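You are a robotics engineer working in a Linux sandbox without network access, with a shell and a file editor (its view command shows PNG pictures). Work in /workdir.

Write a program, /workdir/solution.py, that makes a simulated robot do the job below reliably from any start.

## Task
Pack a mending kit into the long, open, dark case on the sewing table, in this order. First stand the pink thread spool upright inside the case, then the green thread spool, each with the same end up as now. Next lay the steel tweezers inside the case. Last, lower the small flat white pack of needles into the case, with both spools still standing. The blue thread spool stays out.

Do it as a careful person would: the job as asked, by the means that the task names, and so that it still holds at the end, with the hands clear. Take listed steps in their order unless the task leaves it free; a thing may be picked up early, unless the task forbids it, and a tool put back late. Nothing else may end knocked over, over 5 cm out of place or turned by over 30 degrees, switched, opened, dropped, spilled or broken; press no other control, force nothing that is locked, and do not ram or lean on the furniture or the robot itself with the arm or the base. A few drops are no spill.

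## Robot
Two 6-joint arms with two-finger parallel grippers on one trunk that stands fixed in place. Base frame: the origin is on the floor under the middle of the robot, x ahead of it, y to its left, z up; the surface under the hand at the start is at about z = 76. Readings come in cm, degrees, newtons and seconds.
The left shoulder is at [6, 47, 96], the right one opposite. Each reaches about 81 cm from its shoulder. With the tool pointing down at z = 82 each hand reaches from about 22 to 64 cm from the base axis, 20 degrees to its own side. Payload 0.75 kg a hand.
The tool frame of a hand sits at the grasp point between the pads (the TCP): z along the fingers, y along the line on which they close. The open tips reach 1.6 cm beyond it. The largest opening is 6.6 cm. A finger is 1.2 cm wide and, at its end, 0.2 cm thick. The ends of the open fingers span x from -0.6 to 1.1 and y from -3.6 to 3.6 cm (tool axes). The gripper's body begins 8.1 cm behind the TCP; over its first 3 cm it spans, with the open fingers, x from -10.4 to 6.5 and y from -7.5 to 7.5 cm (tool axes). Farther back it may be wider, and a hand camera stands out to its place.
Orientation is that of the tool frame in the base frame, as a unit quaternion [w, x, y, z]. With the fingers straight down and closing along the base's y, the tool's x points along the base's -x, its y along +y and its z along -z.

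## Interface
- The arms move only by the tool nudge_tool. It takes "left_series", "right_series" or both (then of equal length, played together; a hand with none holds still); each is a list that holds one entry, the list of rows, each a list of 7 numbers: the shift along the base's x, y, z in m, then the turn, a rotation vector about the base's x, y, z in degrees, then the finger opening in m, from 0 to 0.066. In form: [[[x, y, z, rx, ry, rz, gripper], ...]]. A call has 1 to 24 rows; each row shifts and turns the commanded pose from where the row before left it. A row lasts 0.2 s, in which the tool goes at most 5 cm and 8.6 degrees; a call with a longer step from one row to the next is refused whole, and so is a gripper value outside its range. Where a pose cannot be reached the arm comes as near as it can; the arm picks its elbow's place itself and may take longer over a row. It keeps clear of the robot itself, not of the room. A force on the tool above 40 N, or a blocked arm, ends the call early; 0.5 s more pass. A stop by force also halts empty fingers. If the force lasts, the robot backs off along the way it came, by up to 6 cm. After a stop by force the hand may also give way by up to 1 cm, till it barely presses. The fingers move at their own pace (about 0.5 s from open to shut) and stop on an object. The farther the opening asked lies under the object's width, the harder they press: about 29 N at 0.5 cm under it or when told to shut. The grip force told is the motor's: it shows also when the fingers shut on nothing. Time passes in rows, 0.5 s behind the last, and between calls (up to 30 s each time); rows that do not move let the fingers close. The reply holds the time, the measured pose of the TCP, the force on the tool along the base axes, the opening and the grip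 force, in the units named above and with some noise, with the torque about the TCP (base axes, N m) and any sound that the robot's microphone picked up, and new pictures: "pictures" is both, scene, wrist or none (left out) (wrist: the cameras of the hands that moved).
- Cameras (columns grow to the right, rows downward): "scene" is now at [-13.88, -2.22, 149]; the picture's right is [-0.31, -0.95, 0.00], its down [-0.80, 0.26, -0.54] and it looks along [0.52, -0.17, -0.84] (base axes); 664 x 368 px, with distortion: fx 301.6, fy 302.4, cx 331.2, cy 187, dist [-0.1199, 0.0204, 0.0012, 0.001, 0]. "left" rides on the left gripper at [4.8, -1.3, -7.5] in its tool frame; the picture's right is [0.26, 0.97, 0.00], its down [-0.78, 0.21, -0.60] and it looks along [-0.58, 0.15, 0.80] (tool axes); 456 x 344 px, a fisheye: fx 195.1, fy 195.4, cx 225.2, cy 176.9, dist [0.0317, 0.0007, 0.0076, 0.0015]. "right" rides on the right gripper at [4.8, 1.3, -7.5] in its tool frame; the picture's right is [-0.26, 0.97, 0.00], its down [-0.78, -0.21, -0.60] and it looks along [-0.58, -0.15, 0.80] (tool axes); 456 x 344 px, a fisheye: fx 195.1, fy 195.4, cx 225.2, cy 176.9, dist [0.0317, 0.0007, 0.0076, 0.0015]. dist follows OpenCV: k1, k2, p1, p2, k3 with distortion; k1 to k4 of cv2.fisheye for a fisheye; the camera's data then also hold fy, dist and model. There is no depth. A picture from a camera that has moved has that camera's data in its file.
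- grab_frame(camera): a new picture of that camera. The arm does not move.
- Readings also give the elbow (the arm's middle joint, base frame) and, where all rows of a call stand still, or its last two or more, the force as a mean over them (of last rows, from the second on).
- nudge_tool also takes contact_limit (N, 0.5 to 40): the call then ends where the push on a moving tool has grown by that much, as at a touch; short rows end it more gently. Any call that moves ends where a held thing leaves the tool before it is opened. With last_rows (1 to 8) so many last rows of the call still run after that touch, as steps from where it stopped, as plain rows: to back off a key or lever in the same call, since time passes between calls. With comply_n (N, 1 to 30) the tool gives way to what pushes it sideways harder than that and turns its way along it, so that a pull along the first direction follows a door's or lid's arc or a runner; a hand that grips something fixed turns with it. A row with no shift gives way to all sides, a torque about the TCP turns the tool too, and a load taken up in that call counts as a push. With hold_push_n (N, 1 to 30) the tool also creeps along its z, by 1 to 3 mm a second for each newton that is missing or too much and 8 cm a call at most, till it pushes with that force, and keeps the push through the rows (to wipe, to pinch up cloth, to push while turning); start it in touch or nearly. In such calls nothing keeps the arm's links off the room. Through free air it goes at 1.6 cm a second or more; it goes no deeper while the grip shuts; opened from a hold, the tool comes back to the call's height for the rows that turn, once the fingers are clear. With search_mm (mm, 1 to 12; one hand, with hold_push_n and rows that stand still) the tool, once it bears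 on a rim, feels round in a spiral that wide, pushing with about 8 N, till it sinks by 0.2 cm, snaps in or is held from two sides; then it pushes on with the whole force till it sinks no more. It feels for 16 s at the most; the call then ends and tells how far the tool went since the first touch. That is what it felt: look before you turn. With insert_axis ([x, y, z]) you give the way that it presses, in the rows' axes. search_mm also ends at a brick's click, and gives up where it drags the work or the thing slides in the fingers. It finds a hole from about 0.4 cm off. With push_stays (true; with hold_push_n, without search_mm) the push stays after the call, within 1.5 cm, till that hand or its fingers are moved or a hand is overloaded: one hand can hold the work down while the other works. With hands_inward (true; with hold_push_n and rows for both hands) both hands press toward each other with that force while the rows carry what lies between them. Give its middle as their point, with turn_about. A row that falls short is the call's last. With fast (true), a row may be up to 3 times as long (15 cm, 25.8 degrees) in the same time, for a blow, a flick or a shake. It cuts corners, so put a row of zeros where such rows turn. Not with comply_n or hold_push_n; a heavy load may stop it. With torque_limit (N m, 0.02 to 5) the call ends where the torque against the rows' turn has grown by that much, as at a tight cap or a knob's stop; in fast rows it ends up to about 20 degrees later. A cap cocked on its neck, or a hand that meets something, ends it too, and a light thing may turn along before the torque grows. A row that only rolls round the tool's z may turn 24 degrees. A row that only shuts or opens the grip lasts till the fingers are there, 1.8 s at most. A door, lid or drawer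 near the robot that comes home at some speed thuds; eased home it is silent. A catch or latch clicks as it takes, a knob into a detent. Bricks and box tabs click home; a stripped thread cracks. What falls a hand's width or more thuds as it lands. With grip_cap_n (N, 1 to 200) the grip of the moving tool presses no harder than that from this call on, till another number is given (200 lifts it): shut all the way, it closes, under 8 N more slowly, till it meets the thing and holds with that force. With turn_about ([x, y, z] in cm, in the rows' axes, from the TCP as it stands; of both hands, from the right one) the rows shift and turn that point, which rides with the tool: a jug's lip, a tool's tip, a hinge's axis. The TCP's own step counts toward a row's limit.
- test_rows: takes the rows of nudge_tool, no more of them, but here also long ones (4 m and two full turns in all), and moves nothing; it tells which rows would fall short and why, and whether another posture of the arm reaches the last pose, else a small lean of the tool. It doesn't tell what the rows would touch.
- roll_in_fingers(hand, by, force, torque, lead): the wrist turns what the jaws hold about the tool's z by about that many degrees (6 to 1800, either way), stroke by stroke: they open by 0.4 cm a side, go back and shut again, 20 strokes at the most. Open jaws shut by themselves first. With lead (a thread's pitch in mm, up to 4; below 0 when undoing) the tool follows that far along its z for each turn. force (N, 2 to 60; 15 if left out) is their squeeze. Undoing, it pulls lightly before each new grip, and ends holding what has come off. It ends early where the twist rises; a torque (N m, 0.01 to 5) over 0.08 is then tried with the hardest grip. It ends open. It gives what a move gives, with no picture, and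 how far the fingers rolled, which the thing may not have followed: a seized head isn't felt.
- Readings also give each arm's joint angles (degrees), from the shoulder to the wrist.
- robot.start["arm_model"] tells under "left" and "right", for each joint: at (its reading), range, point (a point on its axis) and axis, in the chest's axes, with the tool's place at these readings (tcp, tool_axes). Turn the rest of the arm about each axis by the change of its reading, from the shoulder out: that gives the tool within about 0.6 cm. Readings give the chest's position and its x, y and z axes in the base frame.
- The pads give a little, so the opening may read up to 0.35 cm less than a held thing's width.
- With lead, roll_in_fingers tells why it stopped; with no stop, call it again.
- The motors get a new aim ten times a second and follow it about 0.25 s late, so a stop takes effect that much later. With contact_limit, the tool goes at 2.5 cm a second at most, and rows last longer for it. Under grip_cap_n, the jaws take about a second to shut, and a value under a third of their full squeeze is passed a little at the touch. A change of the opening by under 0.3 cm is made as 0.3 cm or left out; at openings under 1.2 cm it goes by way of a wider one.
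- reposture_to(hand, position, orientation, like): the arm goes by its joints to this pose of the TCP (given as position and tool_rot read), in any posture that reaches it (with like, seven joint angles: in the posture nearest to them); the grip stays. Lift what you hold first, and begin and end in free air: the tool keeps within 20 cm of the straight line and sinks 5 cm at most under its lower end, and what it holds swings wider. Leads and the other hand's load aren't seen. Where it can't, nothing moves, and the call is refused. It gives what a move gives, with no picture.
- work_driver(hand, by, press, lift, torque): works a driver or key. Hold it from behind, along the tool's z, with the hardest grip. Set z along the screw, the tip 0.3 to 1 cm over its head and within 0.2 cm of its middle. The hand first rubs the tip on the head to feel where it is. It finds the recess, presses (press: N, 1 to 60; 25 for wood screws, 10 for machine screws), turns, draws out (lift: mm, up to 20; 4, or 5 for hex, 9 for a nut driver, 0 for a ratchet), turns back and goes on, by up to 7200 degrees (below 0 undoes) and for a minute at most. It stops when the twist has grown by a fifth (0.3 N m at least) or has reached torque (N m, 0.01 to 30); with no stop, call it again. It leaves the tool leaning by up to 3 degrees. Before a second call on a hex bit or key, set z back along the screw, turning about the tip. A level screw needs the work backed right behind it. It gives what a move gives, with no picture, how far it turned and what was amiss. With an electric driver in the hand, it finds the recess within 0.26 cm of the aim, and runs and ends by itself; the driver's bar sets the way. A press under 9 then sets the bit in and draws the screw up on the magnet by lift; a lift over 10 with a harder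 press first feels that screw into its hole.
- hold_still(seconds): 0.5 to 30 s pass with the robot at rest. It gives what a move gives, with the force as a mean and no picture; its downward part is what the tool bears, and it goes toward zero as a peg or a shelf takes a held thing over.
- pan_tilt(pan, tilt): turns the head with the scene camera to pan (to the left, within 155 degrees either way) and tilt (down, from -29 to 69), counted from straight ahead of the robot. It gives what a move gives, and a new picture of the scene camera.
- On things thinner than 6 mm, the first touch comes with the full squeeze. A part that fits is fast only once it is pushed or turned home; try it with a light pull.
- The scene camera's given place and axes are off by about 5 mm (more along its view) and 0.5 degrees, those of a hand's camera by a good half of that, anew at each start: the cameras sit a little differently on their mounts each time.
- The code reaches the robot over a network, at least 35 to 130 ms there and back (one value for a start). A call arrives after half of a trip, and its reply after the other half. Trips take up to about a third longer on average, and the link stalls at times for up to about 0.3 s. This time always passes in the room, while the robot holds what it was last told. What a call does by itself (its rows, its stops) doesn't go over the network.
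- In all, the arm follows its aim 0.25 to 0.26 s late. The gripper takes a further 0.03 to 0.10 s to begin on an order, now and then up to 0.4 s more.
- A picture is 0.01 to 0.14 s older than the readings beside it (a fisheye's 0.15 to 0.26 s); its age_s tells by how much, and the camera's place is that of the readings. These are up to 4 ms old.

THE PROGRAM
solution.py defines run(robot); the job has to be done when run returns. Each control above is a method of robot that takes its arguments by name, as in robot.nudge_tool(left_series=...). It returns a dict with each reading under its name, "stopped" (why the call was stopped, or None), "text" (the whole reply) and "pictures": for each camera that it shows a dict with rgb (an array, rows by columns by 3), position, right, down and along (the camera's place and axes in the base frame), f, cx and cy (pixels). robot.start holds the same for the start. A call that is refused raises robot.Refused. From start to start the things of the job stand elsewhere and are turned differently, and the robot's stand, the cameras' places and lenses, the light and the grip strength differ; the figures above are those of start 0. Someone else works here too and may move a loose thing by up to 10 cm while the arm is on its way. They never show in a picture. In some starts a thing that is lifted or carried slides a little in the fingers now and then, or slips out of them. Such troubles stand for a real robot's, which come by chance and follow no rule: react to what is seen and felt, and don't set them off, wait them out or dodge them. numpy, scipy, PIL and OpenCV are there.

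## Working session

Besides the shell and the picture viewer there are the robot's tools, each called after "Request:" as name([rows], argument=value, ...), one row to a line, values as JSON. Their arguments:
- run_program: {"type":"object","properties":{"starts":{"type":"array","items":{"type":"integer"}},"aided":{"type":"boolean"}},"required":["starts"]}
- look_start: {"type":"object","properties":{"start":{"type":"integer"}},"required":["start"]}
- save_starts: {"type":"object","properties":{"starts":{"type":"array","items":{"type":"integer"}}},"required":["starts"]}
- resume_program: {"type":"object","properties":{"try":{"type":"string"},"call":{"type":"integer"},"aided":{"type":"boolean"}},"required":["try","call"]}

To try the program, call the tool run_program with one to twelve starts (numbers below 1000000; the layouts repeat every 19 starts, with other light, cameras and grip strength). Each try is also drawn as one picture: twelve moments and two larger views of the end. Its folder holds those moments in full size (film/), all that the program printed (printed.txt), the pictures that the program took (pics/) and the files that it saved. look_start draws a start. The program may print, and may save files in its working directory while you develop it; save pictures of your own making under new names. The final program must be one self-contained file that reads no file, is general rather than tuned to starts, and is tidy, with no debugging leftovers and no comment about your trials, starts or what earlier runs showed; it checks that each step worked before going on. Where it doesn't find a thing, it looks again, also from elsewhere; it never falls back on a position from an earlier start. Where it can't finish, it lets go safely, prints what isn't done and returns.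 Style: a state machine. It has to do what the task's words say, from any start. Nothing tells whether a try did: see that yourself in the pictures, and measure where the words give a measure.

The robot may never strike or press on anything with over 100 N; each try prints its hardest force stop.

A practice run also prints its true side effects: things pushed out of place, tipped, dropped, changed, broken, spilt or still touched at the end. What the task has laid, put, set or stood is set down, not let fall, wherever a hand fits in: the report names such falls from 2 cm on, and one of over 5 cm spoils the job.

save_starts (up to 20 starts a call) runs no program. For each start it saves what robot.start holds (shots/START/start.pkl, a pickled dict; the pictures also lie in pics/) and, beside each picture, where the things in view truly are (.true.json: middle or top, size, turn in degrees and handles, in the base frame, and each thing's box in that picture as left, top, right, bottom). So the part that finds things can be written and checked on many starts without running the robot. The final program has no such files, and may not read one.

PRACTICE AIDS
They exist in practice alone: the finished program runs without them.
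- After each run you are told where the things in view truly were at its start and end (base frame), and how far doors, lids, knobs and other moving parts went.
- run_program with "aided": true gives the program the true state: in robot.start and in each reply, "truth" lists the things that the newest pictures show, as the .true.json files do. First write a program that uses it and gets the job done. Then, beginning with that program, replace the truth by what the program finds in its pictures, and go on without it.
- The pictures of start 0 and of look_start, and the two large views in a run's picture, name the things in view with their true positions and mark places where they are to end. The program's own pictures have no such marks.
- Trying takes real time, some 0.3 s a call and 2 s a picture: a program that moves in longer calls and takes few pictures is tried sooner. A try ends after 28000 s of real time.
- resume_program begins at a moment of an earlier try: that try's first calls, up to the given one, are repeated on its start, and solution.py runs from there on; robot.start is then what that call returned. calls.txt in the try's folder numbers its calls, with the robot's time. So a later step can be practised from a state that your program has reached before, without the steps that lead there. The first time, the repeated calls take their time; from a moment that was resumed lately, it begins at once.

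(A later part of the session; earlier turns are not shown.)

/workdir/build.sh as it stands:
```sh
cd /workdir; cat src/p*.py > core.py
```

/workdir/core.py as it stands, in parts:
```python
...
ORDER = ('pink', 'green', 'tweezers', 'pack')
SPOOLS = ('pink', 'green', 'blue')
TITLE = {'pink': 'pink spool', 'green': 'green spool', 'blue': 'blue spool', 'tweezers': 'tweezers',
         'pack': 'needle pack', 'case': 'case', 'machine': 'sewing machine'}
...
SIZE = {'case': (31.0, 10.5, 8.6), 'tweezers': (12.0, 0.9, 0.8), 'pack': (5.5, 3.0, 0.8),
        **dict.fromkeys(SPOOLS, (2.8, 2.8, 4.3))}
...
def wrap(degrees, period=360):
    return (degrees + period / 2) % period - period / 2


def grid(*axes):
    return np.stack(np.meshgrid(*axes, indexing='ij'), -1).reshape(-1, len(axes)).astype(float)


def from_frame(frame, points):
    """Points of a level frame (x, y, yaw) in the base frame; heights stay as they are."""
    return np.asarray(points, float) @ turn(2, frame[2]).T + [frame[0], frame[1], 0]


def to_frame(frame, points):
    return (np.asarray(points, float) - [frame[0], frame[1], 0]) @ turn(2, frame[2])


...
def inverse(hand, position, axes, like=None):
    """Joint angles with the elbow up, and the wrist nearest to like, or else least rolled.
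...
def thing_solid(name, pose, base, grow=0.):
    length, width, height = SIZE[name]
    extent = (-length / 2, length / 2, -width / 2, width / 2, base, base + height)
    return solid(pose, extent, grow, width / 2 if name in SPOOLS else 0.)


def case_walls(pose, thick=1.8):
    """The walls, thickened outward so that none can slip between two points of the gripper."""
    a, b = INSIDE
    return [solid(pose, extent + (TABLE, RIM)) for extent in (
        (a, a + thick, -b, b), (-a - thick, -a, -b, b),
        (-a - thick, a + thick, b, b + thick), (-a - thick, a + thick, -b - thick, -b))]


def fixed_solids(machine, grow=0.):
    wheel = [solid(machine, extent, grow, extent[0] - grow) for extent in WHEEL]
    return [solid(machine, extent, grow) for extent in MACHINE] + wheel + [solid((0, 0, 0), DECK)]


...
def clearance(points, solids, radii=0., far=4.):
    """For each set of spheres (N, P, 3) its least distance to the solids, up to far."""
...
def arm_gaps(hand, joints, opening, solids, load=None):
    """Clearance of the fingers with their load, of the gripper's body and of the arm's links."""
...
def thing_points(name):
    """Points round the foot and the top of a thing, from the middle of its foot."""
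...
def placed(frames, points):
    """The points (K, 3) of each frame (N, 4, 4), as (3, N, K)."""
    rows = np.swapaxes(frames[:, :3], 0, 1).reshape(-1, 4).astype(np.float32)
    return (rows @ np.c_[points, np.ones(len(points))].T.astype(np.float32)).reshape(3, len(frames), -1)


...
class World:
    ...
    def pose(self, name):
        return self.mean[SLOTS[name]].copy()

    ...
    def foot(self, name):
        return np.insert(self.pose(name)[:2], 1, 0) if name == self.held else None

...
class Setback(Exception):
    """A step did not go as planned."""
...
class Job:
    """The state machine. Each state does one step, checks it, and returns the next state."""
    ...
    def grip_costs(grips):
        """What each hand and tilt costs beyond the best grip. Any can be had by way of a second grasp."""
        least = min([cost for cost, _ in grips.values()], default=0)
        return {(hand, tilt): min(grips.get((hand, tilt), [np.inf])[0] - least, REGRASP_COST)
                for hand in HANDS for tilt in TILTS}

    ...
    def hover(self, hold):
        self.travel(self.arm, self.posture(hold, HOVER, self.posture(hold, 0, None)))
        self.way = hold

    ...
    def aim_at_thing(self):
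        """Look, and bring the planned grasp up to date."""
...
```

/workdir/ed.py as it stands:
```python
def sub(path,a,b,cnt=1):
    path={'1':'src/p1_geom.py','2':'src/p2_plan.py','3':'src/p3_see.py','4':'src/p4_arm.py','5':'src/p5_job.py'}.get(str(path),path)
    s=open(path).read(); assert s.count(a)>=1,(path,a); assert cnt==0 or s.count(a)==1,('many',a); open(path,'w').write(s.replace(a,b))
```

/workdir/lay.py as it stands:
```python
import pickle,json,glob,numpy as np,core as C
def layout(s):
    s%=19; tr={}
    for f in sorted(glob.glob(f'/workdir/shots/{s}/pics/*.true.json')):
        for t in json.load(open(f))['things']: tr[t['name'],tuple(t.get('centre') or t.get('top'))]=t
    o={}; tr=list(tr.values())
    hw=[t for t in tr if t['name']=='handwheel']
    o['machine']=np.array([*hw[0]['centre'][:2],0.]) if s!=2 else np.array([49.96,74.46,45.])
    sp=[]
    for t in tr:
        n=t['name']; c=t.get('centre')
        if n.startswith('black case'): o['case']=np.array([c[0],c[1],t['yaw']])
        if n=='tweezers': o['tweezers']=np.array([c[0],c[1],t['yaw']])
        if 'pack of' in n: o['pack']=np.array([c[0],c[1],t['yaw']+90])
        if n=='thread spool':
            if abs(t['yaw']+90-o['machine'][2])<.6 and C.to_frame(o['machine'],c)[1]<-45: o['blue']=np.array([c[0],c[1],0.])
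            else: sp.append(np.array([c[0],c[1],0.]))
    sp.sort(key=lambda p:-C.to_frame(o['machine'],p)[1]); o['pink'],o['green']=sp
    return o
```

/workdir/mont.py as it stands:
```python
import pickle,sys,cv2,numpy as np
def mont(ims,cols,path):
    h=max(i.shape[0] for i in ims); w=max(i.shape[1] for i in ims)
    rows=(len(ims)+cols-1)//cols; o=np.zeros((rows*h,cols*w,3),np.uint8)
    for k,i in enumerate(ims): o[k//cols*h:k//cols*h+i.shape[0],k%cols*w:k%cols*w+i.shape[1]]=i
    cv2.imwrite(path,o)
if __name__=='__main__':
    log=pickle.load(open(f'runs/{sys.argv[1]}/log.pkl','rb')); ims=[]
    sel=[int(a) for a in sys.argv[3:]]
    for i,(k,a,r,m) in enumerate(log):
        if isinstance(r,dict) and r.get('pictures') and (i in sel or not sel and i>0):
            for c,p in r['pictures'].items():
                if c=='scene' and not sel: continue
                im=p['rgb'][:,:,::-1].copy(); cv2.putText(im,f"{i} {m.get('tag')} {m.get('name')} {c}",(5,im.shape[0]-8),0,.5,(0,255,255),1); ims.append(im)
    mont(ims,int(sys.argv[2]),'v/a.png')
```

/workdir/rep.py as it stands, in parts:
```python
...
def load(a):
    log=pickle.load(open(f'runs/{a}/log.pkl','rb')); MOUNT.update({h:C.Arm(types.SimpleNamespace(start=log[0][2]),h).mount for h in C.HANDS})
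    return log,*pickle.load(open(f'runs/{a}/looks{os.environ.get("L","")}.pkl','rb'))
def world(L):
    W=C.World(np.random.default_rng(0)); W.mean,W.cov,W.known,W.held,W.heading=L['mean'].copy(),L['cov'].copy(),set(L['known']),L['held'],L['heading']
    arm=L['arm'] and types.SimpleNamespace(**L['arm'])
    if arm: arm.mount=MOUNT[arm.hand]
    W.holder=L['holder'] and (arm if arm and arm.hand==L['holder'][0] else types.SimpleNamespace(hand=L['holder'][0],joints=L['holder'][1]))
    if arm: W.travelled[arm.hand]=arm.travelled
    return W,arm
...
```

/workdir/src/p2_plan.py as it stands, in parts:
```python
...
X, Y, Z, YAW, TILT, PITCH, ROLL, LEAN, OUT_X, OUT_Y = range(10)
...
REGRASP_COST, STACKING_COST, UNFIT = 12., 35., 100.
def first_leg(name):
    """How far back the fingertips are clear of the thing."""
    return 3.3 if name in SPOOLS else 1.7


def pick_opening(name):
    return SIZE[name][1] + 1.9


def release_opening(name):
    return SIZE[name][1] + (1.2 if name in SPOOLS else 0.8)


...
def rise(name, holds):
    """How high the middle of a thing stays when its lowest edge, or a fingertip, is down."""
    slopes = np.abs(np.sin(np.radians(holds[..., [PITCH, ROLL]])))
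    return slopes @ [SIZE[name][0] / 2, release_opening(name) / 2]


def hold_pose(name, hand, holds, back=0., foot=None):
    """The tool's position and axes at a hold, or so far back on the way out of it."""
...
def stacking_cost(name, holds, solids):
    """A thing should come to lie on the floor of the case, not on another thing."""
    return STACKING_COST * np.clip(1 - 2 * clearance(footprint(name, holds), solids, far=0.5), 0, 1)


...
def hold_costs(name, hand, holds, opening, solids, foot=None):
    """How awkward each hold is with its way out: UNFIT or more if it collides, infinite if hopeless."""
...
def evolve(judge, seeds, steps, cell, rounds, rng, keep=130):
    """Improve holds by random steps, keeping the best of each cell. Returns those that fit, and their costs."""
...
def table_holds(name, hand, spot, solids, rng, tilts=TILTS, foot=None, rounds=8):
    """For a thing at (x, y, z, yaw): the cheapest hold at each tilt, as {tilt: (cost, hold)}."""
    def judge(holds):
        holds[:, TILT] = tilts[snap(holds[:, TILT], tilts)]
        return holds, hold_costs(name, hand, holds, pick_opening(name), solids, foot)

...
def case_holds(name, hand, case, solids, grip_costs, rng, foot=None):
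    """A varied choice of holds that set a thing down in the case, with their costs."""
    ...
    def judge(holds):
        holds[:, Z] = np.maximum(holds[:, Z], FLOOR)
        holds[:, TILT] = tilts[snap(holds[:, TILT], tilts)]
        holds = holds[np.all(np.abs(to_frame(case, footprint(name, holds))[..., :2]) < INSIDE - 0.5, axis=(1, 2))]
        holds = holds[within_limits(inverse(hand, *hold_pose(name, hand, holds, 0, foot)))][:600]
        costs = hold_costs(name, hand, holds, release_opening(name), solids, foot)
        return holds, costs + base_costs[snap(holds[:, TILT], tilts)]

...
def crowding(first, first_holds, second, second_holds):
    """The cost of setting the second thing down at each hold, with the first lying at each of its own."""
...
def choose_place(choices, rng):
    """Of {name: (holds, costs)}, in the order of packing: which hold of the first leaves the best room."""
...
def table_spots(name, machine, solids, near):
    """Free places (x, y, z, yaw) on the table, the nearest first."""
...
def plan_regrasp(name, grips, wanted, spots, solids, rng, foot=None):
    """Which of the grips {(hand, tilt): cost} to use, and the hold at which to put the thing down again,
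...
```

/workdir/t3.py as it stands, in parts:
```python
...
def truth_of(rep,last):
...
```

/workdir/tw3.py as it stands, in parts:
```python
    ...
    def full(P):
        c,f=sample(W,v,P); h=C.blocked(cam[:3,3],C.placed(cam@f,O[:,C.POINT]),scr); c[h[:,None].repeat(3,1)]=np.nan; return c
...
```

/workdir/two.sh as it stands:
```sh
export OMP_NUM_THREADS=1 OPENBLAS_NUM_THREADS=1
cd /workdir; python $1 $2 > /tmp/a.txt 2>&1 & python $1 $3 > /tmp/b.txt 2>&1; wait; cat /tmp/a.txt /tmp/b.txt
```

```bash
cd /workdir && cat > x1.py <<'EOF'
import sys,time,numpy as np,core as C
from lay import layout
np.set_printoptions(precision=1,suppress=True,linewidth=170,sign=' ')
L=layout(2); print(L)
fixed=C.fixed_solids(L['machine'],0.3)+C.case_walls(L['case'])
for n in sys.argv[1:]:
    H=[];K=[]
    for s in range(8):
        h,c=C.case_holds(n,'left',L['case'],fixed,{t:0 for t in C.TILTS},np.random.default_rng(s)); H.append(h);K.append(c); print(n,len(c),c.min() if len(c) else None,end='; ')
    H=np.vstack(H);K=np.concatenate(K); uv=C.to_frame(L['case'],H[:,:3])
    print()
    for u in range(-14,10,2):
        m=np.flatnonzero((uv[:,0]>=u)&(uv[:,0]<u+2))
        if len(m):
            k=m[K[m].argmin()]; h=H[k]
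            j=C.inverse('left',*C.hold_pose(n,'left',h))
            print(n,uv[k,:2],'yaw %.0f tilt %.0f pitch %.0f roll %.0f Z %.1f fall %.1f cost %.0f'%(C.wrap(h[3]-L['case'][2]),h[4],h[5],h[6],h[2]-C.FLOOR,C.rise(n,h)+h[2]-C.FLOOR,K[k]),j,C.arm_gaps('left',j[None],C.release_opening(n),fixed)[0])
EOF
bash two.sh x1.py "pink tweezers" "pack"
```

```text
{'machine': array([ 50. ,  74.5,  45. ]), 'tweezers': array([ 44.5,  56.9, -29. ]), 'case': array([ 73.3,  60.5, -32. ]), 'pack': array([ 59.6,  47.9, -15. ]), 'pink': array([ 53.7,  74.7,   0. ]), 'green': array([ 68.4,  33.7,   0. ])}
pink 20 1.182507650838142; pink 18 1.1364049105276217; pink 22 1.1242346264183334; pink 18 1.090604497489345; pink 18 1.143037060019072; pink 19 1.1626509685747988; pink 21 1.1550407446108268; pink 21 1.11849531792273; 
pink [-10.1   2.5] yaw -87 tilt -20 pitch -0 roll 0 Z 0.0 fall 0.0 cost 5 [ 14.3  60.8 -47.6  16.2  63.7 127.6] [ 0.4  1.4  4. ]
pink [-8.9  1.2] yaw -92 tilt -20 pitch 0 roll 0 Z 0.0 fall 0.0 cost 1 [ 13.1  59.1 -44.1  15.5  61.1 130.8] [ 1.2  1.4  4. ]
pink [-7.5  2. ] yaw -95 tilt -25 pitch 0 roll 0 Z 0.0 fall 0.0 cost 2 [ 11.9  60.1 -44.6  19.6  56.8 130.2] [ 1.2  0.9  4. ]
pink [-5.8  2.5] yaw -105 tilt -25 pitch -0 roll 0 Z 0.0 fall 0.0 cost 3 [ 12.3  62.  -48.4  15.1  55.5 143.1] [ 0.9  0.9  4. ]
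pink [-3.9  2.8] yaw -106 tilt -30 pitch 0 roll 0 Z 0.0 fall 0.0 cost 9 [ 10.7  63.  -48.7  19.3  51.  140.1] [ 0.6  0.4  4. ]
tweezers 71 9.045925771195193; tweezers 74 9.192090897804707; tweezers 90 9.219756531461083; tweezers 82 8.23183642915546; tweezers 94 8.994761283794567; tweezers 73 7.88267321740651; tweezers 77 9.171514337160929; tweezers 88 9.084586451340904; 
tweezers [-8.3  0.4] yaw -170 tilt -10 pitch -6 roll 0 Z 0.0 fall 0.6 cost 8 [  20.8   61.5  -47.7  -12.2   64.9 -133.3] [ 0.8  0.6  4. ]
tweezers [-7.9  0.5] yaw -171 tilt -10 pitch -6 roll -0 Z 0.0 fall 0.7 cost 8 [  20.5   62.   -48.6  -12.    64.7 -132.8] [ 0.8  0.6  4. ]
tweezers [-5.3  0.7] yaw 14 tilt 35 pitch -11 roll 1 Z 0.0 fall 1.1 cost 12 [ 19.2  61.6 -47.6 -16.2  57.   43.5] [ 0.7  0.8  4. ]
tweezers [-3.   0.8] yaw 13 tilt 25 pitch 4 roll -0 Z 0.8 fall 1.2 cost 18 [ 19.   63.9 -50.7 -21.7  54.9  46.6] [ 0.7  0.3  4. ]
tweezers [-1.9  0.4] yaw 11 tilt 20 pitch 10 roll 2 Z 0.6 fall 1.7 cost 38 [ 18.   63.2 -49.7 -21.7  53.1  49.4] [ 0.4  0.6  4. ]
tweezers [ 0.4 -0.1] yaw 8 tilt 20 pitch 17 roll -1 Z 0.7 fall 2.4 cost 51 [ 18.2  65.4 -53.  -30.3  52.9  54.7] [ 0.3  0.6  4. ]
{'machine': array([ 50. ,  74.5,  45. ]), 'tweezers': array([ 44.5,  56.9, -29. ]), 'case': array([ 73.3,  60.5, -32. ]), 'pack': array([ 59.6,  47.9, -15. ]), 'pink': array([ 53.7,  74.7,   0. ]), 'green': array([ 68.4,  33.7,   0. ])}
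pack 41 8.297990024073536; pack 62 8.3791840704767; pack 39 7.004215536434706; pack 63 7.274436632617625; pack 37 8.313484104081503; pack 39 8.806410387506624; pack 57 7.551065075733145; pack 42 5.148254196833745; 
pack [-10.4   1. ] yaw -87 tilt 5 pitch -24 roll -5 Z 0.0 fall 1.3 cost 12 [ 12.3  61.2 -47.4  19.1  68.  126.5] [ 0.6  1.   4. ]
pack [-9.3  0.8] yaw -91 tilt -20 pitch 5 roll -2 Z 0.1 fall 0.4 cost 7 [ 13.5  62.7 -50.   12.5  67.5 132.7] [ 0.9  0.7  4. ]
pack [-7.8  0.3] yaw 85 tilt 15 pitch -2 roll -6 Z 0.6 fall 0.9 cost 11 [ 15.5  62.2 -50.4   3.7  64.8 -39.4] [ 1.1  0.6  4. ]
pack [-4.5  1.1] yaw -90 tilt -15 pitch -1 roll 15 Z 0.3 fall 0.8 cost 7 [ 14.2  60.5 -44.6   1.   52.3 133.9] [ 1.2  1.   4. ]
pack [-3.8  0.8] yaw -90 tilt -15 pitch 1 roll 16 Z 0.0 fall 0.6 cost 5 [ 14.4  62.3 -48.   -2.2  54.5 135.5] [ 1.1  0.8  4. ]
pack [-1.1  1. ] yaw -92 tilt -20 pitch 6 roll 26 Z 0.0 fall 1.1 cost 9 [ 15.6  62.6 -47.2 -13.4  47.9 142.9] [ 1.4  1.   4. ]
```

```bash
cd /workdir && cat > x2.py <<'EOF'
import sys,time,numpy as np,core as C
from lay import layout
np.set_printoptions(precision=1,suppress=True,linewidth=170,sign=' ')
L=layout(2)
fixed=C.fixed_solids(L['machine'],0.3)+C.case_walls(L['case'])
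rng=np.random.default_rng(int(sys.argv[1])); cond=int(sys.argv[2])
def pick(choices):
    names=list(choices)
    tables={(a,b):C.crowding(a,choices[a][0],b,choices[b][0]) for k,a in enumerate(names) for b in names[k+1:]}
    picked={n:rng.integers(len(choices[n][1]),size=800) for n in names}
    for name in names[::-1]*4:
        costs=np.tile(choices[name][1],(800,1))
        for (a,b),t in tables.items():
            if name in (a,b): costs+=t[picked[a]] if name==b else t.T[picked[b]]
        picked[name]=costs.argmin(1)
    tot=sum(choices[n][1][picked[n]] for n in names)+sum(t[picked[a],picked[b]] for (a,b),t in tables.items())
    k=tot.argmin(); return {n:picked[n][k] for n in names},tot[k]
ch={n:(np.zeros((0,10)),np.zeros(0)) for n in C.ORDER}; P={}
for it in range(6):
    t0=time.time()
    for i,n in enumerate(C.ORDER):
        extra=[C.thing_solid(o,ch[o][0][P[o]][[0,1,3]],C.FLOOR,.15) for o in C.ORDER[:i] if o in P]*cond
        h,c=C.case_holds(n,'left',L['case'],fixed+extra,{t:0 for t in C.TILTS},rng)
        if len(c): c=C.hold_costs(n,'left',h,C.release_opening(n),fixed)
        ch[n]=np.vstack([ch[n][0],h]),np.r_[ch[n][1],c]
    P,tot=pick(ch)
    print('%.0f %.0fs'%(tot,time.time()-t0),end=' ')
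    for n in C.ORDER:
        h=ch[n][0][P[n]]; uv=C.to_frame(L['case'],h[:3])
        print(n[:2],uv[:2],'y%.0f t%.0f p%.0f r%.0f f%.1f c%.0f'%(C.wrap(h[3]-L['case'][2]),h[4],h[5],h[6],C.rise(n,h)+h[2]-C.FLOOR,ch[n][1][P[n]]),end=' | ')
    print()
EOF
bash two.sh x2.py "0 0" "0 1"; bash two.sh x2.py "1 0" "1 1"
```

```text
250 3s pi [-5.8  2.5] y-105 t-25 p-0 r0 f0.0 c3 | gr [-9.9 -0.8] y87 t10 p0 r-0 f0.0 c7 | tw [ 1.2  1.1] y13 t30 p10 r0 f2.4 c49 | pa [-9.9 -0.1] y-91 t-15 p3 r-0 f1.1 c13 | 
131 3s pi [-10.4   2.6] y-77 t-25 p0 r0 f0.0 c6 | gr [-9.9 -0.8] y87 t10 p0 r-0 f0.0 c7 | tw [-1.9  1.6] y20 t20 p10 r0 f1.4 c22 | pa [-3.4  0.7] y89 t45 p-19 r-8 f2.9 c54 | 
98 3s pi [-10.5   2.9] y-74 t-30 p0 r0 f0.0 c9 | gr [-4.4  2.3] y-109 t-25 p0 r0 f0.0 c9 | tw [ 1.2  1.1] y13 t30 p10 r0 f2.4 c49 | pa [-7.6 -1.5] y93 t10 p-7 r-13 f1.5 c21 | 
98 5s pi [-10.5   2.9] y-74 t-30 p0 r0 f0.0 c9 | gr [-4.2  2.5] y-111 t-25 p0 r0 f0.0 c9 | tw [ 1.2  1.1] y13 t30 p10 r0 f2.4 c49 | pa [-7.6 -1.5] y93 t10 p-7 r-13 f1.5 c21 | 
98 6s pi [-10.5   2.9] y-74 t-30 p0 r0 f0.0 c9 | gr [-4.2  2.5] y-111 t-25 p0 r0 f0.0 c9 | tw [ 1.2  1.1] y13 t30 p10 r0 f2.4 c49 | pa [-7.6 -1.5] y93 t10 p-7 r-13 f1.5 c21 | 
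98 7s pi [-10.5   2.9] y-74 t-30 p0 r0 f0.0 c9 | gr [-4.2  2.5] y-111 t-25 p0 r0 f0.0 c9 | tw [ 1.2  1.1] y13 t30 p10 r0 f2.4 c49 | pa [-7.6 -1.5] y93 t10 p-7 r-13 f1.5 c21 | 
250 4s pi [-5.8  2.5] y-105 t-25 p-0 r0 f0.0 c3 | gr [-9.9 -0.8] y87 t10 p0 r-0 f0.0 c7 | tw [ 1.2  1.1] y13 t30 p10 r0 f2.4 c49 | pa [-9.9 -0.1] y-91 t-15 p3 r-0 f1.1 c13 | 
165 4s pi [-10.4   2.6] y-77 t-25 p0 r0 f0.0 c6 | gr [-4.5  2.7] y-110 t-30 p0 r0 f0.0 c10 | tw [ 1.2  1.1] y13 t30 p10 r0 f2.4 c49 | pa [-7.7 -1.3] y-99 t-5 p0 r9 f2.8 c57 | 
115 4s pi [-10.4   2.6] y-77 t-25 p0 r0 f0.0 c6 | gr [-4.8  2.9] y-105 t-30 p0 r0 f0.0 c9 | tw [ 1.2  1.1] y13 t30 p10 r0 f2.4 c49 | pa [-7.6 -1.4] y84 t25 p-21 r-12 f1.5 c18 | 
115 3s pi [-10.4   2.6] y-77 t-25 p0 r0 f0.0 c6 | gr [-4.8  2.9] y-105 t-30 p0 r0 f0.0 c9 | tw [ 1.2  1.1] y13 t30 p10 r0 f2.4 c49 | pa [-7.6 -1.4] y84 t25 p-21 r-12 f1.5 c18 | 
115 3s pi [-10.4   2.6] y-77 t-25 p0 r0 f0.0 c6 | gr [-4.8  2.9] y-105 t-30 p0 r0 f0.0 c9 | tw [ 1.2  1.1] y13 t30 p10 r0 f2.4 c49 | pa [-7.6 -1.4] y84 t25 p-21 r-12 f1.5 c18 | 
115 5s pi [-10.4   2.6] y-77 t-25 p0 r0 f0.0 c6 | gr [-4.8  2.9] y-105 t-30 p0 r0 f0.0 c9 | tw [ 1.2  1.1] y13 t30 p10 r0 f2.4 c49 | pa [-7.6 -1.4] y84 t25 p-21 r-12 f1.5 c18 | 
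327 3s pi [-10.    2.7] y-80 t-25 p0 r0 f0.0 c5 | gr [-10.1   2.9] y-87 t-20 p-0 r0 f0.0 c7 | tw [-3.3  0.7] y4 t35 p-6 r3 f1.5 c20 | pa [-5.3 -0.1] y78 t-5 p20 r-7 f3.2 c63 | 
145 3s pi [-10.    2.7] y-80 t-25 p0 r0 f0.0 c5 | gr [-9.7 -0.8] y85 t10 p0 r0 f0.0 c8 | tw [-1.7  0.7] y6 t35 p3 r-0 f2.0 c43 | pa [-3.8  1.1] y89 t10 p11 r-13 f2.4 c42 | 
141 4s pi [-10.    2.7] y-80 t-25 p0 r0 f0.0 c5 | gr [-9.9 -0.9] y90 t10 p0 r0 f0.0 c6 | tw [-2.2  1.3] y17 t30 p2 r2 f1.9 c39 | pa [-3.8  1.1] y89 t10 p11 r-13 f2.4 c42 | 
124 4s pi [-10.7   2.8] y-69 t-30 p0 r0 f0.0 c11 | gr [-4.5  2.6] y-110 t-25 p0 r0 f0.0 c9 | tw [ 0.7 -0. ] y5 t20 p20 r1 f2.5 c51 | pa [-7.8 -1.4] y88 t25 p-18 r-14 f2.2 c40 | 
124 5s pi [-10.7   2.8] y-69 t-30 p0 r0 f0.0 c11 | gr [-4.5  2.6] y-110 t-25 p0 r0 f0.0 c9 | tw [ 0.7 -0. ] y5 t20 p20 r1 f2.5 c51 | pa [-7.8 -1.4] y88 t25 p-18 r-14 f2.2 c40 | 
124 6s pi [-10.7   2.8] y-69 t-30 p0 r0 f0.0 c11 | gr [-4.5  2.6] y-110 t-25 p0 r0 f0.0 c9 | tw [ 0.7 -0. ] y5 t20 p20 r1 f2.5 c51 | pa [-7.8 -1.4] y88 t25 p-18 r-14 f2.2 c40 | 
327 3s pi [-10.    2.7] y-80 t-25 p0 r0 f0.0 c5 | gr [-10.1   2.9] y-87 t-20 p-0 r0 f0.0 c7 | tw [-3.3  0.7] y4 t35 p-6 r3 f1.5 c20 | pa [-5.3 -0.1] y78 t-5 p20 r-7 f3.2 c63 | 
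127 3s pi [-10.    2.7] y-80 t-25 p0 r0 f0.0 c5 | gr [-9.8 -0.8] y89 t15 p0 r0 f0.0 c5 | tw [-2.  1.] y13 t15 p17 r1 f1.8 c35 | pa [-1.4  0.3] y86 t20 p-1 r-19 f2.0 c38 | 
127 3s pi [-10.    2.7] y-80 t-25 p0 r0 f0.0 c5 | gr [-9.8 -0.8] y89 t15 p0 r0 f0.0 c5 | tw [-2.  1.] y13 t15 p17 r1 f1.8 c35 | pa [-1.4  0.3] y86 t20 p-1 r-19 f2.0 c38 | 
127 3s pi [-10.    2.7] y-80 t-25 p0 r0 f0.0 c5 | gr [-9.8 -0.8] y89 t15 p0 r0 f0.0 c5 | tw [-2.  1.] y13 t15 p17 r1 f1.8 c35 | pa [-1.6  0.3] y88 t20 p-1 r-19 f2.1 c39 | 
112 4s pi [-10.    2.7] y-80 t-25 p0 r0 f0.0 c5 | gr [-9.8 -0.8] y89 t15 p0 r0 f0.0 c5 | tw [-1.7  1. ] y14 t45 p-14 r1 f1.5 c21 | pa [-1.6  0.3] y88 t20 p-1 r-19 f2.1 c39 | 
112 4s pi [-10.    2.7] y-80 t-25 p0 r0 f0.0 c5 | gr [-9.8 -0.8] y89 t15 p0 r0 f0.0 c5 | tw [-1.7  1. ] y14 t45 p-14 r1 f1.5 c21 | pa [-1.6  0.3] y88 t20 p-1 r-19 f2.1 c39 | 
```

```bash
cd /workdir && cat > /tmp/e.py <<'EOF'
from ed import sub
sub(2, """REGRASP_COST, STACKING_COST, UNFIT = 12., 35., 100.""", """REGRASP_COST, STACKING_COST, UNFIT = 12., 35., 150.""")
sub(2, """np.where(fall > 3.2, np.inf, 15 * (fall > 1.6))""", """np.where(fall > 3.6, np.inf, 15 * (fall > 1.6))""")
sub(2, '''def case_holds(name, hand, case, solids, grip_costs, rng, foot=None):
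    """A varied choice of holds that set a thing down in the case, with their costs."""''',
'''def case_holds(name, hand, case, solids, grip_costs, favourite, rng, foot=None):
    """A varied choice of holds that set a thing down in the case, with their costs; some are near the favourite."""''')
sub(2, """    return evolve(judge, seeds, steps, cell, 5 if name in SPOOLS else 9, rng)
""", """    holds, costs = evolve(judge, seeds, steps, cell, 5 if name in SPOOLS else 9, rng)
    if favourite is not None:
        near, near_costs = judge(favourite + rng.normal(size=(120, 10)) * steps * np.linspace(0, 0.5, 120)[:, None])
        holds, costs = np.vstack([holds, near]), np.r_[costs, near_costs]
    return holds[costs < UNFIT], costs[costs < UNFIT]
""")
sub(2, """    pool = pool[pool[:, -1] < UNFIT]
    return pool[:, :-1], pool[:, -1]""", """    pool = pool[pool[:, -1] < UNFIT]
    return pool[:, :-1], pool[:, -1]""")
sub(2, '''def choose_place(choices, rng):
    """Of {name: (holds, costs)}, in the order of packing: which hold of the first leaves the best room."""
    names = [name for name in choices if len(choices[name][1])]
''', '''def combine(choices, rng):
    """Of {name: (holds, costs)}, in the order of packing: the holds that go best together, and their cost."""
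    names = list(choices)
''')
sub(2, """    global DBG; DBG=totals.min()
    return picked[names[0]][np.argmin(totals)]
""", '''    return {name: picked[name][totals.argmin()] for name in names}, totals.min()


def plan_places(grip_costs, case, solids, plan, rng, foot=None):
    """Hands and holds {name: (hand, hold)} that put these things into the case, improving on an earlier plan.

    The grips are given as {name: {(hand, tilt): cost}}, and foot is that of the first thing if it is in the hand.
    """
    for _ in range(5):
        choices, hands = {}, {}
        for k, (name, costs) in enumerate(grip_costs.items()):
            found = {hand: case_holds(name, hand, case, solids,
                                      {tilt: cost for (other, tilt), cost in costs.items() if other == hand},
                                      plan[name][1] if name in plan else None, rng, None if k else foot)
                     for hand in sorted({hand for hand, _ in costs})}
            hands[name] = [hand for hand, (holds, _) in found.items() for _ in holds]
            if hands[name]:
                choices[name] = tuple(np.concatenate(part) for part in zip(*found.values()))
        picked, total = combine(choices, rng) if choices else ({}, np.inf)
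        plan = {name: (hands[name][k], choices[name][0][k]) for name, k in picked.items()}
        if len(plan) == len(grip_costs) and total < 10 + 5 * len(plan):
            break
    return plan
''')
sub(5, """        choices, hands = {}, []
        self.case_then = self.world.pose('case')
        solids = self.world.solids(list(grip_costs), open_case=True)
        for name, costs in grip_costs.items():
            found = []
            for hand in sorted({hand for hand, _ in costs}):
                by_tilt = {tilt: cost for (other, tilt), cost in costs.items() if other == hand}
                found.append(case_holds(name, hand, self.case_then, solids, by_tilt, self.rng, self.world.foot(name)))
                hands += [hand] * len(found[-1][1]) * (name == self.name)
            choices[name] = tuple(np.concatenate(part) for part in zip(*found))
        if not hands:
            raise Setback(f'no room in the case for the {TITLE[self.name]}')
        k = choose_place(choices, self.rng)
        return hands[k], choices[self.name][0][k]
""", """        self.case_then = self.world.pose('case')
        solids = self.world.solids(list(grip_costs), open_case=True)
        self.places = plan_places(grip_costs, self.case_then, solids, self.places, self.rng, self.world.foot(self.name))
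        if self.name not in self.places:
            raise Setback(f'no room in the case for the {TITLE[self.name]}')
        return self.places[self.name]
""")
sub(5, """        self.pick = self.place = None   # the planned holds
""", """        self.pick = self.place = None   # the planned holds
        self.places = {}                # the hands and holds planned for all that is still to be packed
""")
EOF
python /tmp/e.py && sh build.sh && cat > tplan.py <<'EOF'
import sys,time,numpy as np,core as C
from lay import layout
np.set_printoptions(precision=1,suppress=True,linewidth=170,sign=' ')
TOT=[]
_c=C.combine
def comb(*a):
    r=_c(*a); TOT.append(round(r[1])); return r
C.combine=comb
def one(L,rng,noise=0.2):
    L=dict(L); placed={}; out=[]; plan={}
    fixed=C.fixed_solids(L['machine'],0.3)
    for i,name in enumerate(C.ORDER):
        t0=time.time(); G={}; TOT.clear()
        def table(skip): return fixed+[C.thing_solid(n,L[n],C.TABLE,.1) for n in L if n not in skip and n!='machine' and n not in placed]
        for k,n in enumerate(C.ORDER[i:]):
            G[n]={(h,t):v for h in C.HANDS for t,v in C.table_holds(n,h,np.array([*L[n][:2],C.TABLE,L[n][2]]),table(C.ORDER[i:i+k+1]),rng).items()}
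        lying=[C.thing_solid(p,placed[p],C.FLOOR,.12) for p in placed]
        plan=C.plan_places({n:C.Job.grip_costs(g) for n,g in G.items()},L['case'],fixed+C.case_walls(L['case'])+lying,plan,rng)
        if name not in plan: out.append(f'{name}: NO PLACE'); continue
        hand,hold=plan[name]
        g=G[name].get((hand,hold[C.TILT])); s=''
        if not G[name]: s='NO GRIP'
        elif g is None or g[0]>C.REGRASP_COST+min(x[0] for x in G[name].values()):
            grip,put=C.plan_regrasp(name,{a:b[0] for a,b in G[name].items()},(hand,hold[C.TILT]),C.table_spots(name,L['machine'],table([name]),L[name]),table([name]),rng)
            s=f'RE {grip[0][0]}{grip[1]:.0f} g{G[name][grip][0]:.0f}' if grip else 'NO REGRASP'
        else: s=f'g{g[0]:.0f}'
        ov=C.stacking_cost(name,hold[None],lying)[0]
        uv=C.to_frame(L['case'],hold[:3])
        out.append(f'{name[:2]} {hand[0]}{hold[C.TILT]:.0f} ({uv[0]:.0f},{uv[1]:.0f},{C.wrap(hold[3]-L["case"][2],180):.0f},f{C.rise(name,hold)+hold[2]-C.FLOOR:.1f}) {s}'+' OVER%.0f'%ov*bool(ov)+f' [{TOT[0]}>{TOT[-1]} {time.time()-t0:.0f}s]')
        placed[name]=hold[[0,1,3]]+rng.normal(size=3)*[noise,noise,2]
    return ' | '.join(out)
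if __name__=='__main__':
    for s in map(int,sys.argv[1:]): print(s,one(layout(s%19),np.random.default_rng(s)),flush=True)
EOF
time bash two.sh tplan.py "2 21 40 59" "5 8 9 10"
```

```text
2 pi l-30 (-3,3,68,f0.0) RE l-15 g11 [372>126 22s] | gr l-25 (-10,3,-79,f0.0) g1 [99>81 16s] | tw l-10 (-6,0,-0,f1.3) g0 [70>69 12s] | pa l15 (-7,-1,-90,f1.5) g0 OVER28 [51>47 6s]
21 pi l-30 (-3,3,67,f0.0) RE l-15 g8 [385>120 25s] | gr l-25 (-10,3,-79,f0.0) g1 [88>84 19s] | tw l15 (-5,-0,1,f1.0) g1 [74>74 13s] | pa l30 (-7,1,-89,f1.5) g3 OVER27 [53>51 5s]
40 pi l-30 (-9,3,87,f0.0) g13 [377>140 25s] | gr l-30 (-3,3,68,f0.0) g1 [116>73 17s] | tw l-30 (-8,-1,-3,f1.5) g1 [44>38 12s] | pa l20 (1,-1,-90,f1.5) g1 [18>18 6s]
59 pi l-30 (-10,3,-88,f0.0) g16 [179>128 22s] | gr l15 (-10,-1,-89,f0.0) g4 OVER4 [113>108 16s] | tw l20 (-2,1,17,f1.5) g1 [98>95 11s] | pa l-20 (-3,1,85,f1.6) g1 OVER35 [72>56 5s]
5 pi l-20 (-4,2,74,f0.0) g3 [33>30 21s] | gr r-25 (3,2,-75,f0.0) g1 [26>25 17s] | tw l-10 (-8,-0,-8,f0.5) g0 [20>20 22s] | pa r-15 (10,1,-90,f0.3) RE l20 g0 [14>14 3s]
8 pi r-30 (4,3,-81,f0.0) g1 [29>29 10s] | gr l-25 (-4,2,82,f0.0) g1 [18>18 8s] | tw l-20 (-8,-0,-3,f0.8) g3 [13>13 6s] | pa r-10 (10,1,-90,f0.5) g1 [7>7 3s]
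9 pi l-20 (-10,1,-84,f0.0) g2 [76>51 42s] | gr l-25 (-5,1,87,f0.0) g1 [47>44 32s] | tw r-30 (9,-1,21,f1.1) RE l0 g0 [34>34 21s] | pa r-10 (2,1,-89,f0.9) g0 [7>7 2s]
10 pi r-25 (10,3,76,f0.0) g1 [24>24 9s] | gr r5 (10,-1,-90,f0.0) g0 [18>18 7s] | tw l0 (-8,1,8,f0.9) g0 [13>13 5s] | pa r-10 (2,1,-90,f0.5) g0 [3>3 2s]
real	3m51.960s
user	7m9.594s
sys	0m2.409s
```

```bash
cd /workdir && cmp solution.py v015.py && echo "solution = v015" && grep -n "def plan_places\|def combine\|def stacking_cost" core.py
```

```text
solution = v015
339:def stacking_cost(name, holds, solids):
472:def combine(choices, rng):
489:def plan_places(grip_costs, case, solids, plan, rng, foot=None):
```

```bash
cd /workdir && cat lay.py && cat > wm.py <<'EOF'
import pickle,glob,sys,numpy as np
np.set_printoptions(precision=1,suppress=True,linewidth=170,sign=' ')
for d in sorted(glob.glob('runs/01[0-9]_start*')):
    try: log=pickle.load(open(d+'/log.pkl','rb'))
    except Exception as e: continue
    last={}
    for i,l in enumerate(log):
        r=l[2] if isinstance(l[2],dict) else l[-1] if isinstance(l[-1],dict) and 'truth' in l[-1] else None
        if not r or 'truth' not in r: continue
        if i==0 and d==sorted(glob.glob('runs/01[0-9]_start*'))[0]: print(r['truth'][0])
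        break
EOF
python wm.py | head -5; sed -n 1,40p rep.py
```

```text
import pickle,json,glob,numpy as np,core as C
def layout(s):
    s%=19; tr={}
    for f in sorted(glob.glob(f'/workdir/shots/{s}/pics/*.true.json')):
        for t in json.load(open(f))['things']: tr[t['name'],tuple(t.get('centre') or t.get('top'))]=t
    o={}; tr=list(tr.values())
    hw=[t for t in tr if t['name']=='handwheel']
    o['machine']=np.array([*hw[0]['centre'][:2],0.]) if s!=2 else np.array([49.96,74.46,45.])
    sp=[]
    for t in tr:
        n=t['name']; c=t.get('centre')
        if n.startswith('black case'): o['case']=np.array([c[0],c[1],t['yaw']])
        if n=='tweezers': o['tweezers']=np.array([c[0],c[1],t['yaw']])
        if 'pack of' in n: o['pack']=np.array([c[0],c[1],t['yaw']+90])
        if n=='thread spool':
            if abs(t['yaw']+90-o['machine'][2])<.6 and C.to_frame(o['machine'],c)[1]<-45: o['blue']=np.array([c[0],c[1],0.])
            else: sp.append(np.array([c[0],c[1],0.]))
    sp.sort(key=lambda p:-C.to_frame(o['machine'],p)[1]); o['pink'],o['green']=sp
    return o
{'name': 'thread spool', 'centre': [47.5, 25.2, 78.1], 'size': [2.8, 2.8, 4.3], 'yaw': -104.0, 'tilt': 0, 'foot_top_z': [76.0, 80.3]}
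# report of a run: python rep.py RUN [from [to]]
import os,sys,pickle,types,numpy as np,core as C,lay,cv2
from t3 import truth_of,overlay
np.set_printoptions(precision=1,suppress=True,linewidth=170,sign=' ')
MOUNT={}
def load(a):
    log=pickle.load(open(f'runs/{a}/log.pkl','rb')); MOUNT.update({h:C.Arm(types.SimpleNamespace(start=log[0][2]),h).mount for h in C.HANDS})
    return log,*pickle.load(open(f'runs/{a}/looks{os.environ.get("L","")}.pkl','rb'))
def world(L):
    W=C.World(np.random.default_rng(0)); W.mean,W.cov,W.known,W.held,W.heading=L['mean'].copy(),L['cov'].copy(),set(L['known']),L['held'],L['heading']
    arm=L['arm'] and types.SimpleNamespace(**L['arm'])
    if arm: arm.mount=MOUNT[arm.hand]
    W.holder=L['holder'] and (arm if arm and arm.hand==L['holder'][0] else types.SimpleNamespace(hand=L['holder'][0],joints=L['holder'][1]))
    if arm: W.travelled[arm.hand]=arm.travelled
    return W,arm
def report(a,lo=0,hi=9999):
    log,notes,looks=load(a); last=lay.layout(int(a.split('start')[1])); k=0
    for j,L in enumerate(looks+[None]):
        for n in notes[k:L['n'] if L else None]:
            if lo<=int(n.split()[0])<=hi: print(n)
        if not L: break
        k=L['n']; W,arm=world(L); rep=log[L['i']][2]; T={}
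        if 'truth' in rep:
            if W.held: last[W.held][:2]=W.carried()[:2]
            T=truth_of(rep,last)
        o=f"{L['i']:3d} #{j} {L['tag'][:4]} {(L['hand'] or 's')[0]}"
        for n in ('case','green','blue','pink','pack','tweezers'):
            if n not in L['sc']: continue
            err=W.pose(n)[:2]-last[n][:2]-W.pose('case')[:2]+last['case'][:2] if n in last and T else np.zeros(2)
            if n not in L['wanted'] and n!=W.held and (n in L['seen'] and np.linalg.norm(err)<.6 or n not in L['seen'] and int(L['sc'][n].split('%')[0])<70): continue
            o+=f' |{n[:3]} {L["sc"][n]}'+' X'*(n not in L['seen'])
            if n==W.held:
                o+=' HELD%s'%W.pose(n)
                if n in T:
                    f=W.tools(arm.hand,arm.joints,W.mean[None])[0]@W.frames(n,W.pose(n)[None])[0]; c=f@[0,0,C.SIZE[n][2]/2,1]
                    o+=' d%s t%.0f/%d'%(c[:3]-T[n]['centre'],np.degrees(np.arccos(f[2,2])),T[n].get('tilt',0))
            elif n in L['seen'] and n in T:
                d=W.pose(n)-last[n]; o+=' (%.1f %.1f'%tuple(d[:2])+(' %.0f)'%C.wrap(d[2],360 if n=='tweezers' else 180) if n not in C.SPOOLS else ')')
            if n in T and T[n].get('tilt') and n!=W.held: o+=' TILT%d'%T[n]['tilt']
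        if lo<=L['i']<=hi: print(o,*L['ev'])
```

```bash
cd /workdir && cat > wm.py <<'EOF'
# worker moves in the logs: jumps of a thing on the table that was not held
import pickle,glob,sys,numpy as np,lay
from t3 import truth_of
import core as C
np.set_printoptions(precision=1,suppress=True,linewidth=170,sign=' ')
for d in sorted(glob.glob('runs/0[1-9][0-9]_start*')):
    try: log=pickle.load(open(d+'/log.pkl','rb'))
    except Exception as e: continue
    if len(log[0])!=4 or log[0][0]!='start': continue
    last=lay.layout(int(d.split('start')[1])); touched=set(); o=[]
    for i,(k,a,r,meta) in enumerate(log):
        if meta.get('held'): touched.add(meta['held'])
        if not isinstance(r,dict) or not r.get('truth'): continue
        before={n:v.copy() for n,v in last.items()}
        try: T=truth_of(r,last)
        except Exception as e: continue
        for n in T:
            if n in before and n not in touched and np.linalg.norm(last[n][:2]-before[n][:2])>1.5: o.append(f"{i} {meta.get('tag')}/{meta.get('name')}: {n} {before[n]}->{last[n]} d={np.linalg.norm(last[n][:2]-before[n][:2]):.1f}")
    if o: print(d[5:],*o[:3],sep='\n    ')
EOF
python wm.py
```

```text
010_start12
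    16 grasp/pink: pink [  48.    24.5 -106. ]->[  46.9   23.4 -106. ] d=1.6
    17 grasp/pink: pink [  46.9   23.4 -106. ]->[  40.9   19.6 -106. ] d=7.1
    18 carry/pink: pink [  40.9   19.6 -106. ]->[ 36.9  13.4  60. ] d=7.4
010_start17
    16 carry/pink: pink [29.3  1.9 -1. ]->[ 41.7   9.7  95. ] d=14.6
    33 descend/green: green [ 29.5 -18.2 -58. ]->[ 35.9 -22.9 -55. ] d=7.9
    46 carry/green: green [ 36.  -22.8 -55. ]->[ 44.7  -6.9 109. ] d=18.1
010_start3
    16 carry/pink: pink [ 40.3  14.4 -97. ]->[37.5 -0.6 49. ] d=15.3
    40 carry/green: green [  45.1  -14.4 -130. ]->[37.4 -0.6 48. ] d=15.8
    40 carry/green: pink [37.4 -0.6 48. ]->[ 38.7   0.4  67. ] d=1.6
010_start9
    16 grasp/pink: pink [ 53.9  22.3  36. ]->[ 54.9  21.   34. ] d=1.6
    17 carry/pink: pink [ 54.9  21.   34. ]->[  36.5    9.3  114. ] d=21.8
    43 carry/pink: green [ 43.2  -6.6 -18. ]->[57.7 -5.2 76. ] d=14.6
011_start19
    11 descend/pink: pink [ 34.7  19.1  91. ]->[ 31.2  13.1  95. ] d=6.9
012_start10
    73 descend/tweezers: tweezers [  30.     0.9 -120. ]->[  35.8   -0.5 -119. ] d=6.0
    74 descend/tweezers: tweezers [  35.8   -0.5 -119. ]->[  37.8   -1.  -117. ] d=2.1
012_start13
    68 descend/tweezers: tweezers [ 34.1  22.7 -58. ]->[ 28.4  28.2 -56. ] d=7.9
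012_start8
    43 descend/green: green [ 30.4 -10.8 107. ]->[ 37.6 -11.6 110. ] d=7.2
013_start31
    9 approach/pink: pink [  47.5   25.2 -104. ]->[  46.6   22.1 -105. ] d=3.2
    10 approach/pink: pink [  46.6   22.1 -105. ]->[  45.1   16.8 -106. ] d=5.5
014_start34
    37 descend/green: green [ 25.2 -16.9 105. ]->[ 27.2 -22.7 110. ] d=6.1
014_start35
    36 approach/green: green [ 36.9 -19.7 -85. ]->[ 29.7 -24.5 -83. ] d=8.7
016_start46
    10 descend/pink: pink [  36.5   13.  -161. ]->[  38.6    5.2 -163. ] d=8.1
016_start50
    87 descend/pack: pack [ 42.  -12.8  12. ]->[46.7 -4.6 14. ] d=9.5
```

```bash
cd /workdir && cat > x3.py <<'EOF'
# how often is there no grip after the worker has moved the thing?
import sys,time,numpy as np,core as C
from lay import layout
np.set_printoptions(precision=1,suppress=True,linewidth=170,sign=' ')
rng=np.random.default_rng(1); tot=bad=0
for s in map(int,sys.argv[1:]):
    L=layout(s); o=[]
    for i,n in enumerate(C.ORDER):
        solids=C.fixed_solids(L['machine'],0.3)+[C.thing_solid(m,L[m],C.TABLE,.1) for m in L if m!='machine' and m not in C.ORDER[:i+1]]
        k=0
        while k<6:
            a=rng.uniform(0,6.28); p=L[n]+np.r_[rng.uniform(6,10)*np.array([np.cos(a),np.sin(a)]),0]
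            pts=C.from_frame(p,C.thing_points(n))+C.TABLE*C.UP+.3*C.UP
            gap=C.clearance(pts[None],solids,far=9)[0]; q=C.to_frame(L['machine'],np.r_[p[:2],0])
            if gap<0.5 or q[0]<-20.5 or q[1]<-53: continue
            k+=1; tot+=1
            g=[c for h in C.HANDS for c,_ in C.table_holds(n,h,np.array([*p[:2],C.TABLE,p[2]]),solids,rng).values()]
            if not g: bad+=1; o.append(f'{n} {p} m{q[:2]} gap{gap:.1f}')
    print(s,*o,sep='\n    ',flush=True)
print(bad,tot)
EOF
time bash two.sh x3.py "0 1 2 3 4 5 6 7 8 9" "10 11 12 13 14 15 16 17 18"
```

```text
0
1
2
3
4
5
6
    tweezers [  41.4   15.2 -120. ] m[ -6.6 -12.1] gap2.0
7
8
    tweezers [ 44.1  17.5 -79. ] m[-3.9 -9.8] gap2.0
    tweezers [ 44.9  17.8 -79. ] m[-3.1 -9.5] gap1.0
9
3 240
10
11
    pack [ 43.2 -13.6 106. ] m[  0.2 -35.9] gap1.0
12
    pack [44.  -3.4 12. ] m[ -4.  -30.7] gap2.0
13
    pink [ 48.5  23.4   0. ] m[ 5.5 -3.9] gap1.0
    pink [ 51.9  22.5   0. ] m[ 8.9 -4.8] gap1.0
    pink [ 51.4  24.1   0. ] m[ 8.4 -3.2] gap1.0
    pink [ 50.2  22.6   0. ] m[ 7.2 -4.7] gap1.0
    tweezers [ 32.   28.8 -58. ] m[-11.    1.5] gap1.0
    pack [ 37.4   2.1 -87. ] m[ -5.6 -25.2] gap2.0
14
15
16
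17
18
    pack [ 41.4  -1.1 140. ] m[-11.6 -23.4] gap1.0
    pack [ 42.   -2.1 140. ] m[-11.  -24.4] gap1.0
10 216
real	1m43.597s
user	3m13.579s
sys	0m7.510s
```

```bash
cd /workdir && cat > /tmp/e.py <<'EOF'
from ed import sub
sub(1, "least = np.full(len(points), far)", "least = np.full(len(points), float(far))")
sub(5, """        self.hover(self.pick)
        self.aim_at_thing()""", """        self.hover(self.pick)
        self.aim_at_thing(3)""")
sub(5, """first_leg(self.name) + 1.5)
        self.aim_at_thing()""", """first_leg(self.name) + 1.5)
        self.aim_at_thing(1.2)""")
sub(5, '''    def aim_at_thing(self):
        """Look, and bring the planned grasp up to date."""''', '''    def aim_at_thing(self, leeway):
        """Look, and bring the planned grasp up to date, unless the thing is off by more than the leeway."""''')
sub(5, "np.linalg.norm(hold[:2] - self.pick[:2]) > 3 ", "np.linalg.norm(hold[:2] - self.pick[:2]) > leeway ")
EOF
python /tmp/e.py && sh build.sh && cat > x4.py <<'EOF'
import sys,time,numpy as np,core as C
from lay import layout
np.set_printoptions(precision=1,suppress=True,linewidth=170,sign=' ')
rng=np.random.default_rng(1)
for s,n,p in ((6,'tweezers',(41.4,15.2,-120)),(8,'tweezers',(44.1,17.5,-79)),(8,'tweezers',(44.9,17.8,-79)),(11,'pack',(43.2,-13.6,106)),(12,'pack',(44,-3.4,12)),(13,'pink',(48.5,23.4,0)),(13,'pink',(51.9,22.5,0)),(13,'tweezers',(32,28.8,-58)),(13,'pack',(37.4,2.1,-87)),(18,'pack',(41.4,-1.1,140))):
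    L=layout(s); i=C.ORDER.index(n); p=np.array(p,float)
    solids=C.fixed_solids(L['machine'],0.3)+[C.thing_solid(m,L[m],C.TABLE,.1) for m in L if m!='machine' and m not in C.ORDER[:i+1]]
    pts=C.from_frame(p,C.thing_points(n))+C.TABLE*C.UP+.3*C.UP
    o=f'{s} {n} gap {C.clearance(pts[None],solids,far=9)[0]:.1f}'
    for extra in (1.9,1.2):
      best=(np.inf,None)
      for h in C.HANDS:
        def judge(holds): return holds,C.hold_costs(n,h,holds,C.SIZE[n][1]+extra,solids)+(holds[:,C.ROLL]/4)**2
        seeds=C.grid([p[0]],[p[1]],[76],np.arange(0,360,15) if n in C.SPOOLS else p[2]+np.array([0,180]),C.TILTS,[0],[-20,-10,0,10,20],[0,1],[0],[0])
        H,c=C.evolve(judge,seeds,np.array([0,0,0,10*(n in C.SPOOLS),6,0,4,.4,.8,.8]),np.array([np.inf]*3+[45,5]+[np.inf]*5),10,rng)
        if len(c) and c.min()<best[0]: best=(c.min(),h,H[c.argmin()][[3,4,6]])
      o+=f' | {best}'
    print(o)
EOF
python x4.py
```

```text
6 tweezers gap 2.4 | (np.float64(8.99891105196238), 'left', array([ 240. ,    3.1,    7.8])) | (np.float64(6.73644753889532), 'left', array([ 240. ,    3.5,    6.6]))
8 tweezers gap 2.4 | (np.float64(6.055999222698086), 'left', array([ 281. ,   17.5,    6.8])) | (np.float64(5.064936170570947), 'left', array([ 281. ,   16.4,    6.7]))
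8 tweezers gap 1.6 | (np.float64(7.297143342279194), 'left', array([ 281. ,   13.8,    5.7])) | (np.float64(7.705233565505319), 'left', array([ 281. ,   14.5,    6.7]))
11 pack gap 1.4 | (np.float64(20.187187004239778), 'right', array([106. , -22.9, -14.2])) | (np.float64(16.67704962039114), 'right', array([106. , -18.3, -12.7]))
12 pack gap 2.3 | (np.float64(8.1953829162434), 'right', array([192. , -39.6,  -5.9])) | (np.float64(7.491550817320345), 'right', array([192. , -13.8,  -8.2]))
13 pink gap 2.0 | (np.float64(23.235566529529713), 'left', array([268. ,  -3.6, -12.3])) | (inf, None)
13 pink gap 1.3 | (inf, None) | (inf, None)
13 tweezers gap 1.3 | (np.float64(24.72712181609148), 'left', array([302. , -24.2,  16.9])) | (np.float64(11.88799879285532), 'left', array([ 302. ,    4. ,    9.3]))
13 pack gap 2.7 | (np.float64(11.410117611382717), 'left', array([ 273. ,   11.4,    9.5])) | (np.float64(8.5804516861631), 'left', array([ 273. ,    9.4,    8.7]))
18 pack gap 1.5 | (np.float64(5.103464870715758), 'right', array([140. , -31. ,  -5.5])) | (np.float64(4.047624399810002), 'right', array([140. , -28.6,  -5.2]))
```

```bash
cd /workdir && cat > /tmp/e.py <<'EOF'
from ed import sub
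sub(2, """        return holds, hold_costs(name, hand, holds, pick_opening(name), solids, foot)
""", """        shallow = 0 if is_spool else (holds[:, ROLL] / 2.5) ** 2
        return holds, hold_costs(name, hand, holds, pick_opening(name), solids, foot) + shallow
""")
sub(2, "steps = np.array([0, 0, 0, 10 * is_spool, 6, 0, 4 * is_spool, 0.4, 0.8, 0.8])", "steps = np.array([0, 0, 0, 10 * is_spool, 6, 0, 4, 0.4, 0.8, 0.8])")
EOF
python /tmp/e.py && sh build.sh && sed -i 's/if gap<0.5 or/if gap<1.0 or/' x3.py && time bash two.sh x3.py "0 1 2 3 4 5 6 7 8 9" "10 11 12 13 14 15 16 17 18"
```

```text
0
1
2
3
4
5
6
7
8
9
0 240
10
11
12
13
    pink [ 50.5  22.3   0. ] m[ 7.5 -5. ] gap1.1
    pink [ 49.   23.3   0. ] m[ 6. -4.] gap2.1
    pink [ 50.7  23.1   0. ] m[ 7.7 -4.2] gap1.9
    pink [ 51.7  22.8   0. ] m[ 8.7 -4.5] gap1.6
14
15
16
17
18
4 216
real	1m43.878s
user	3m18.060s
sys	0m6.808s
```

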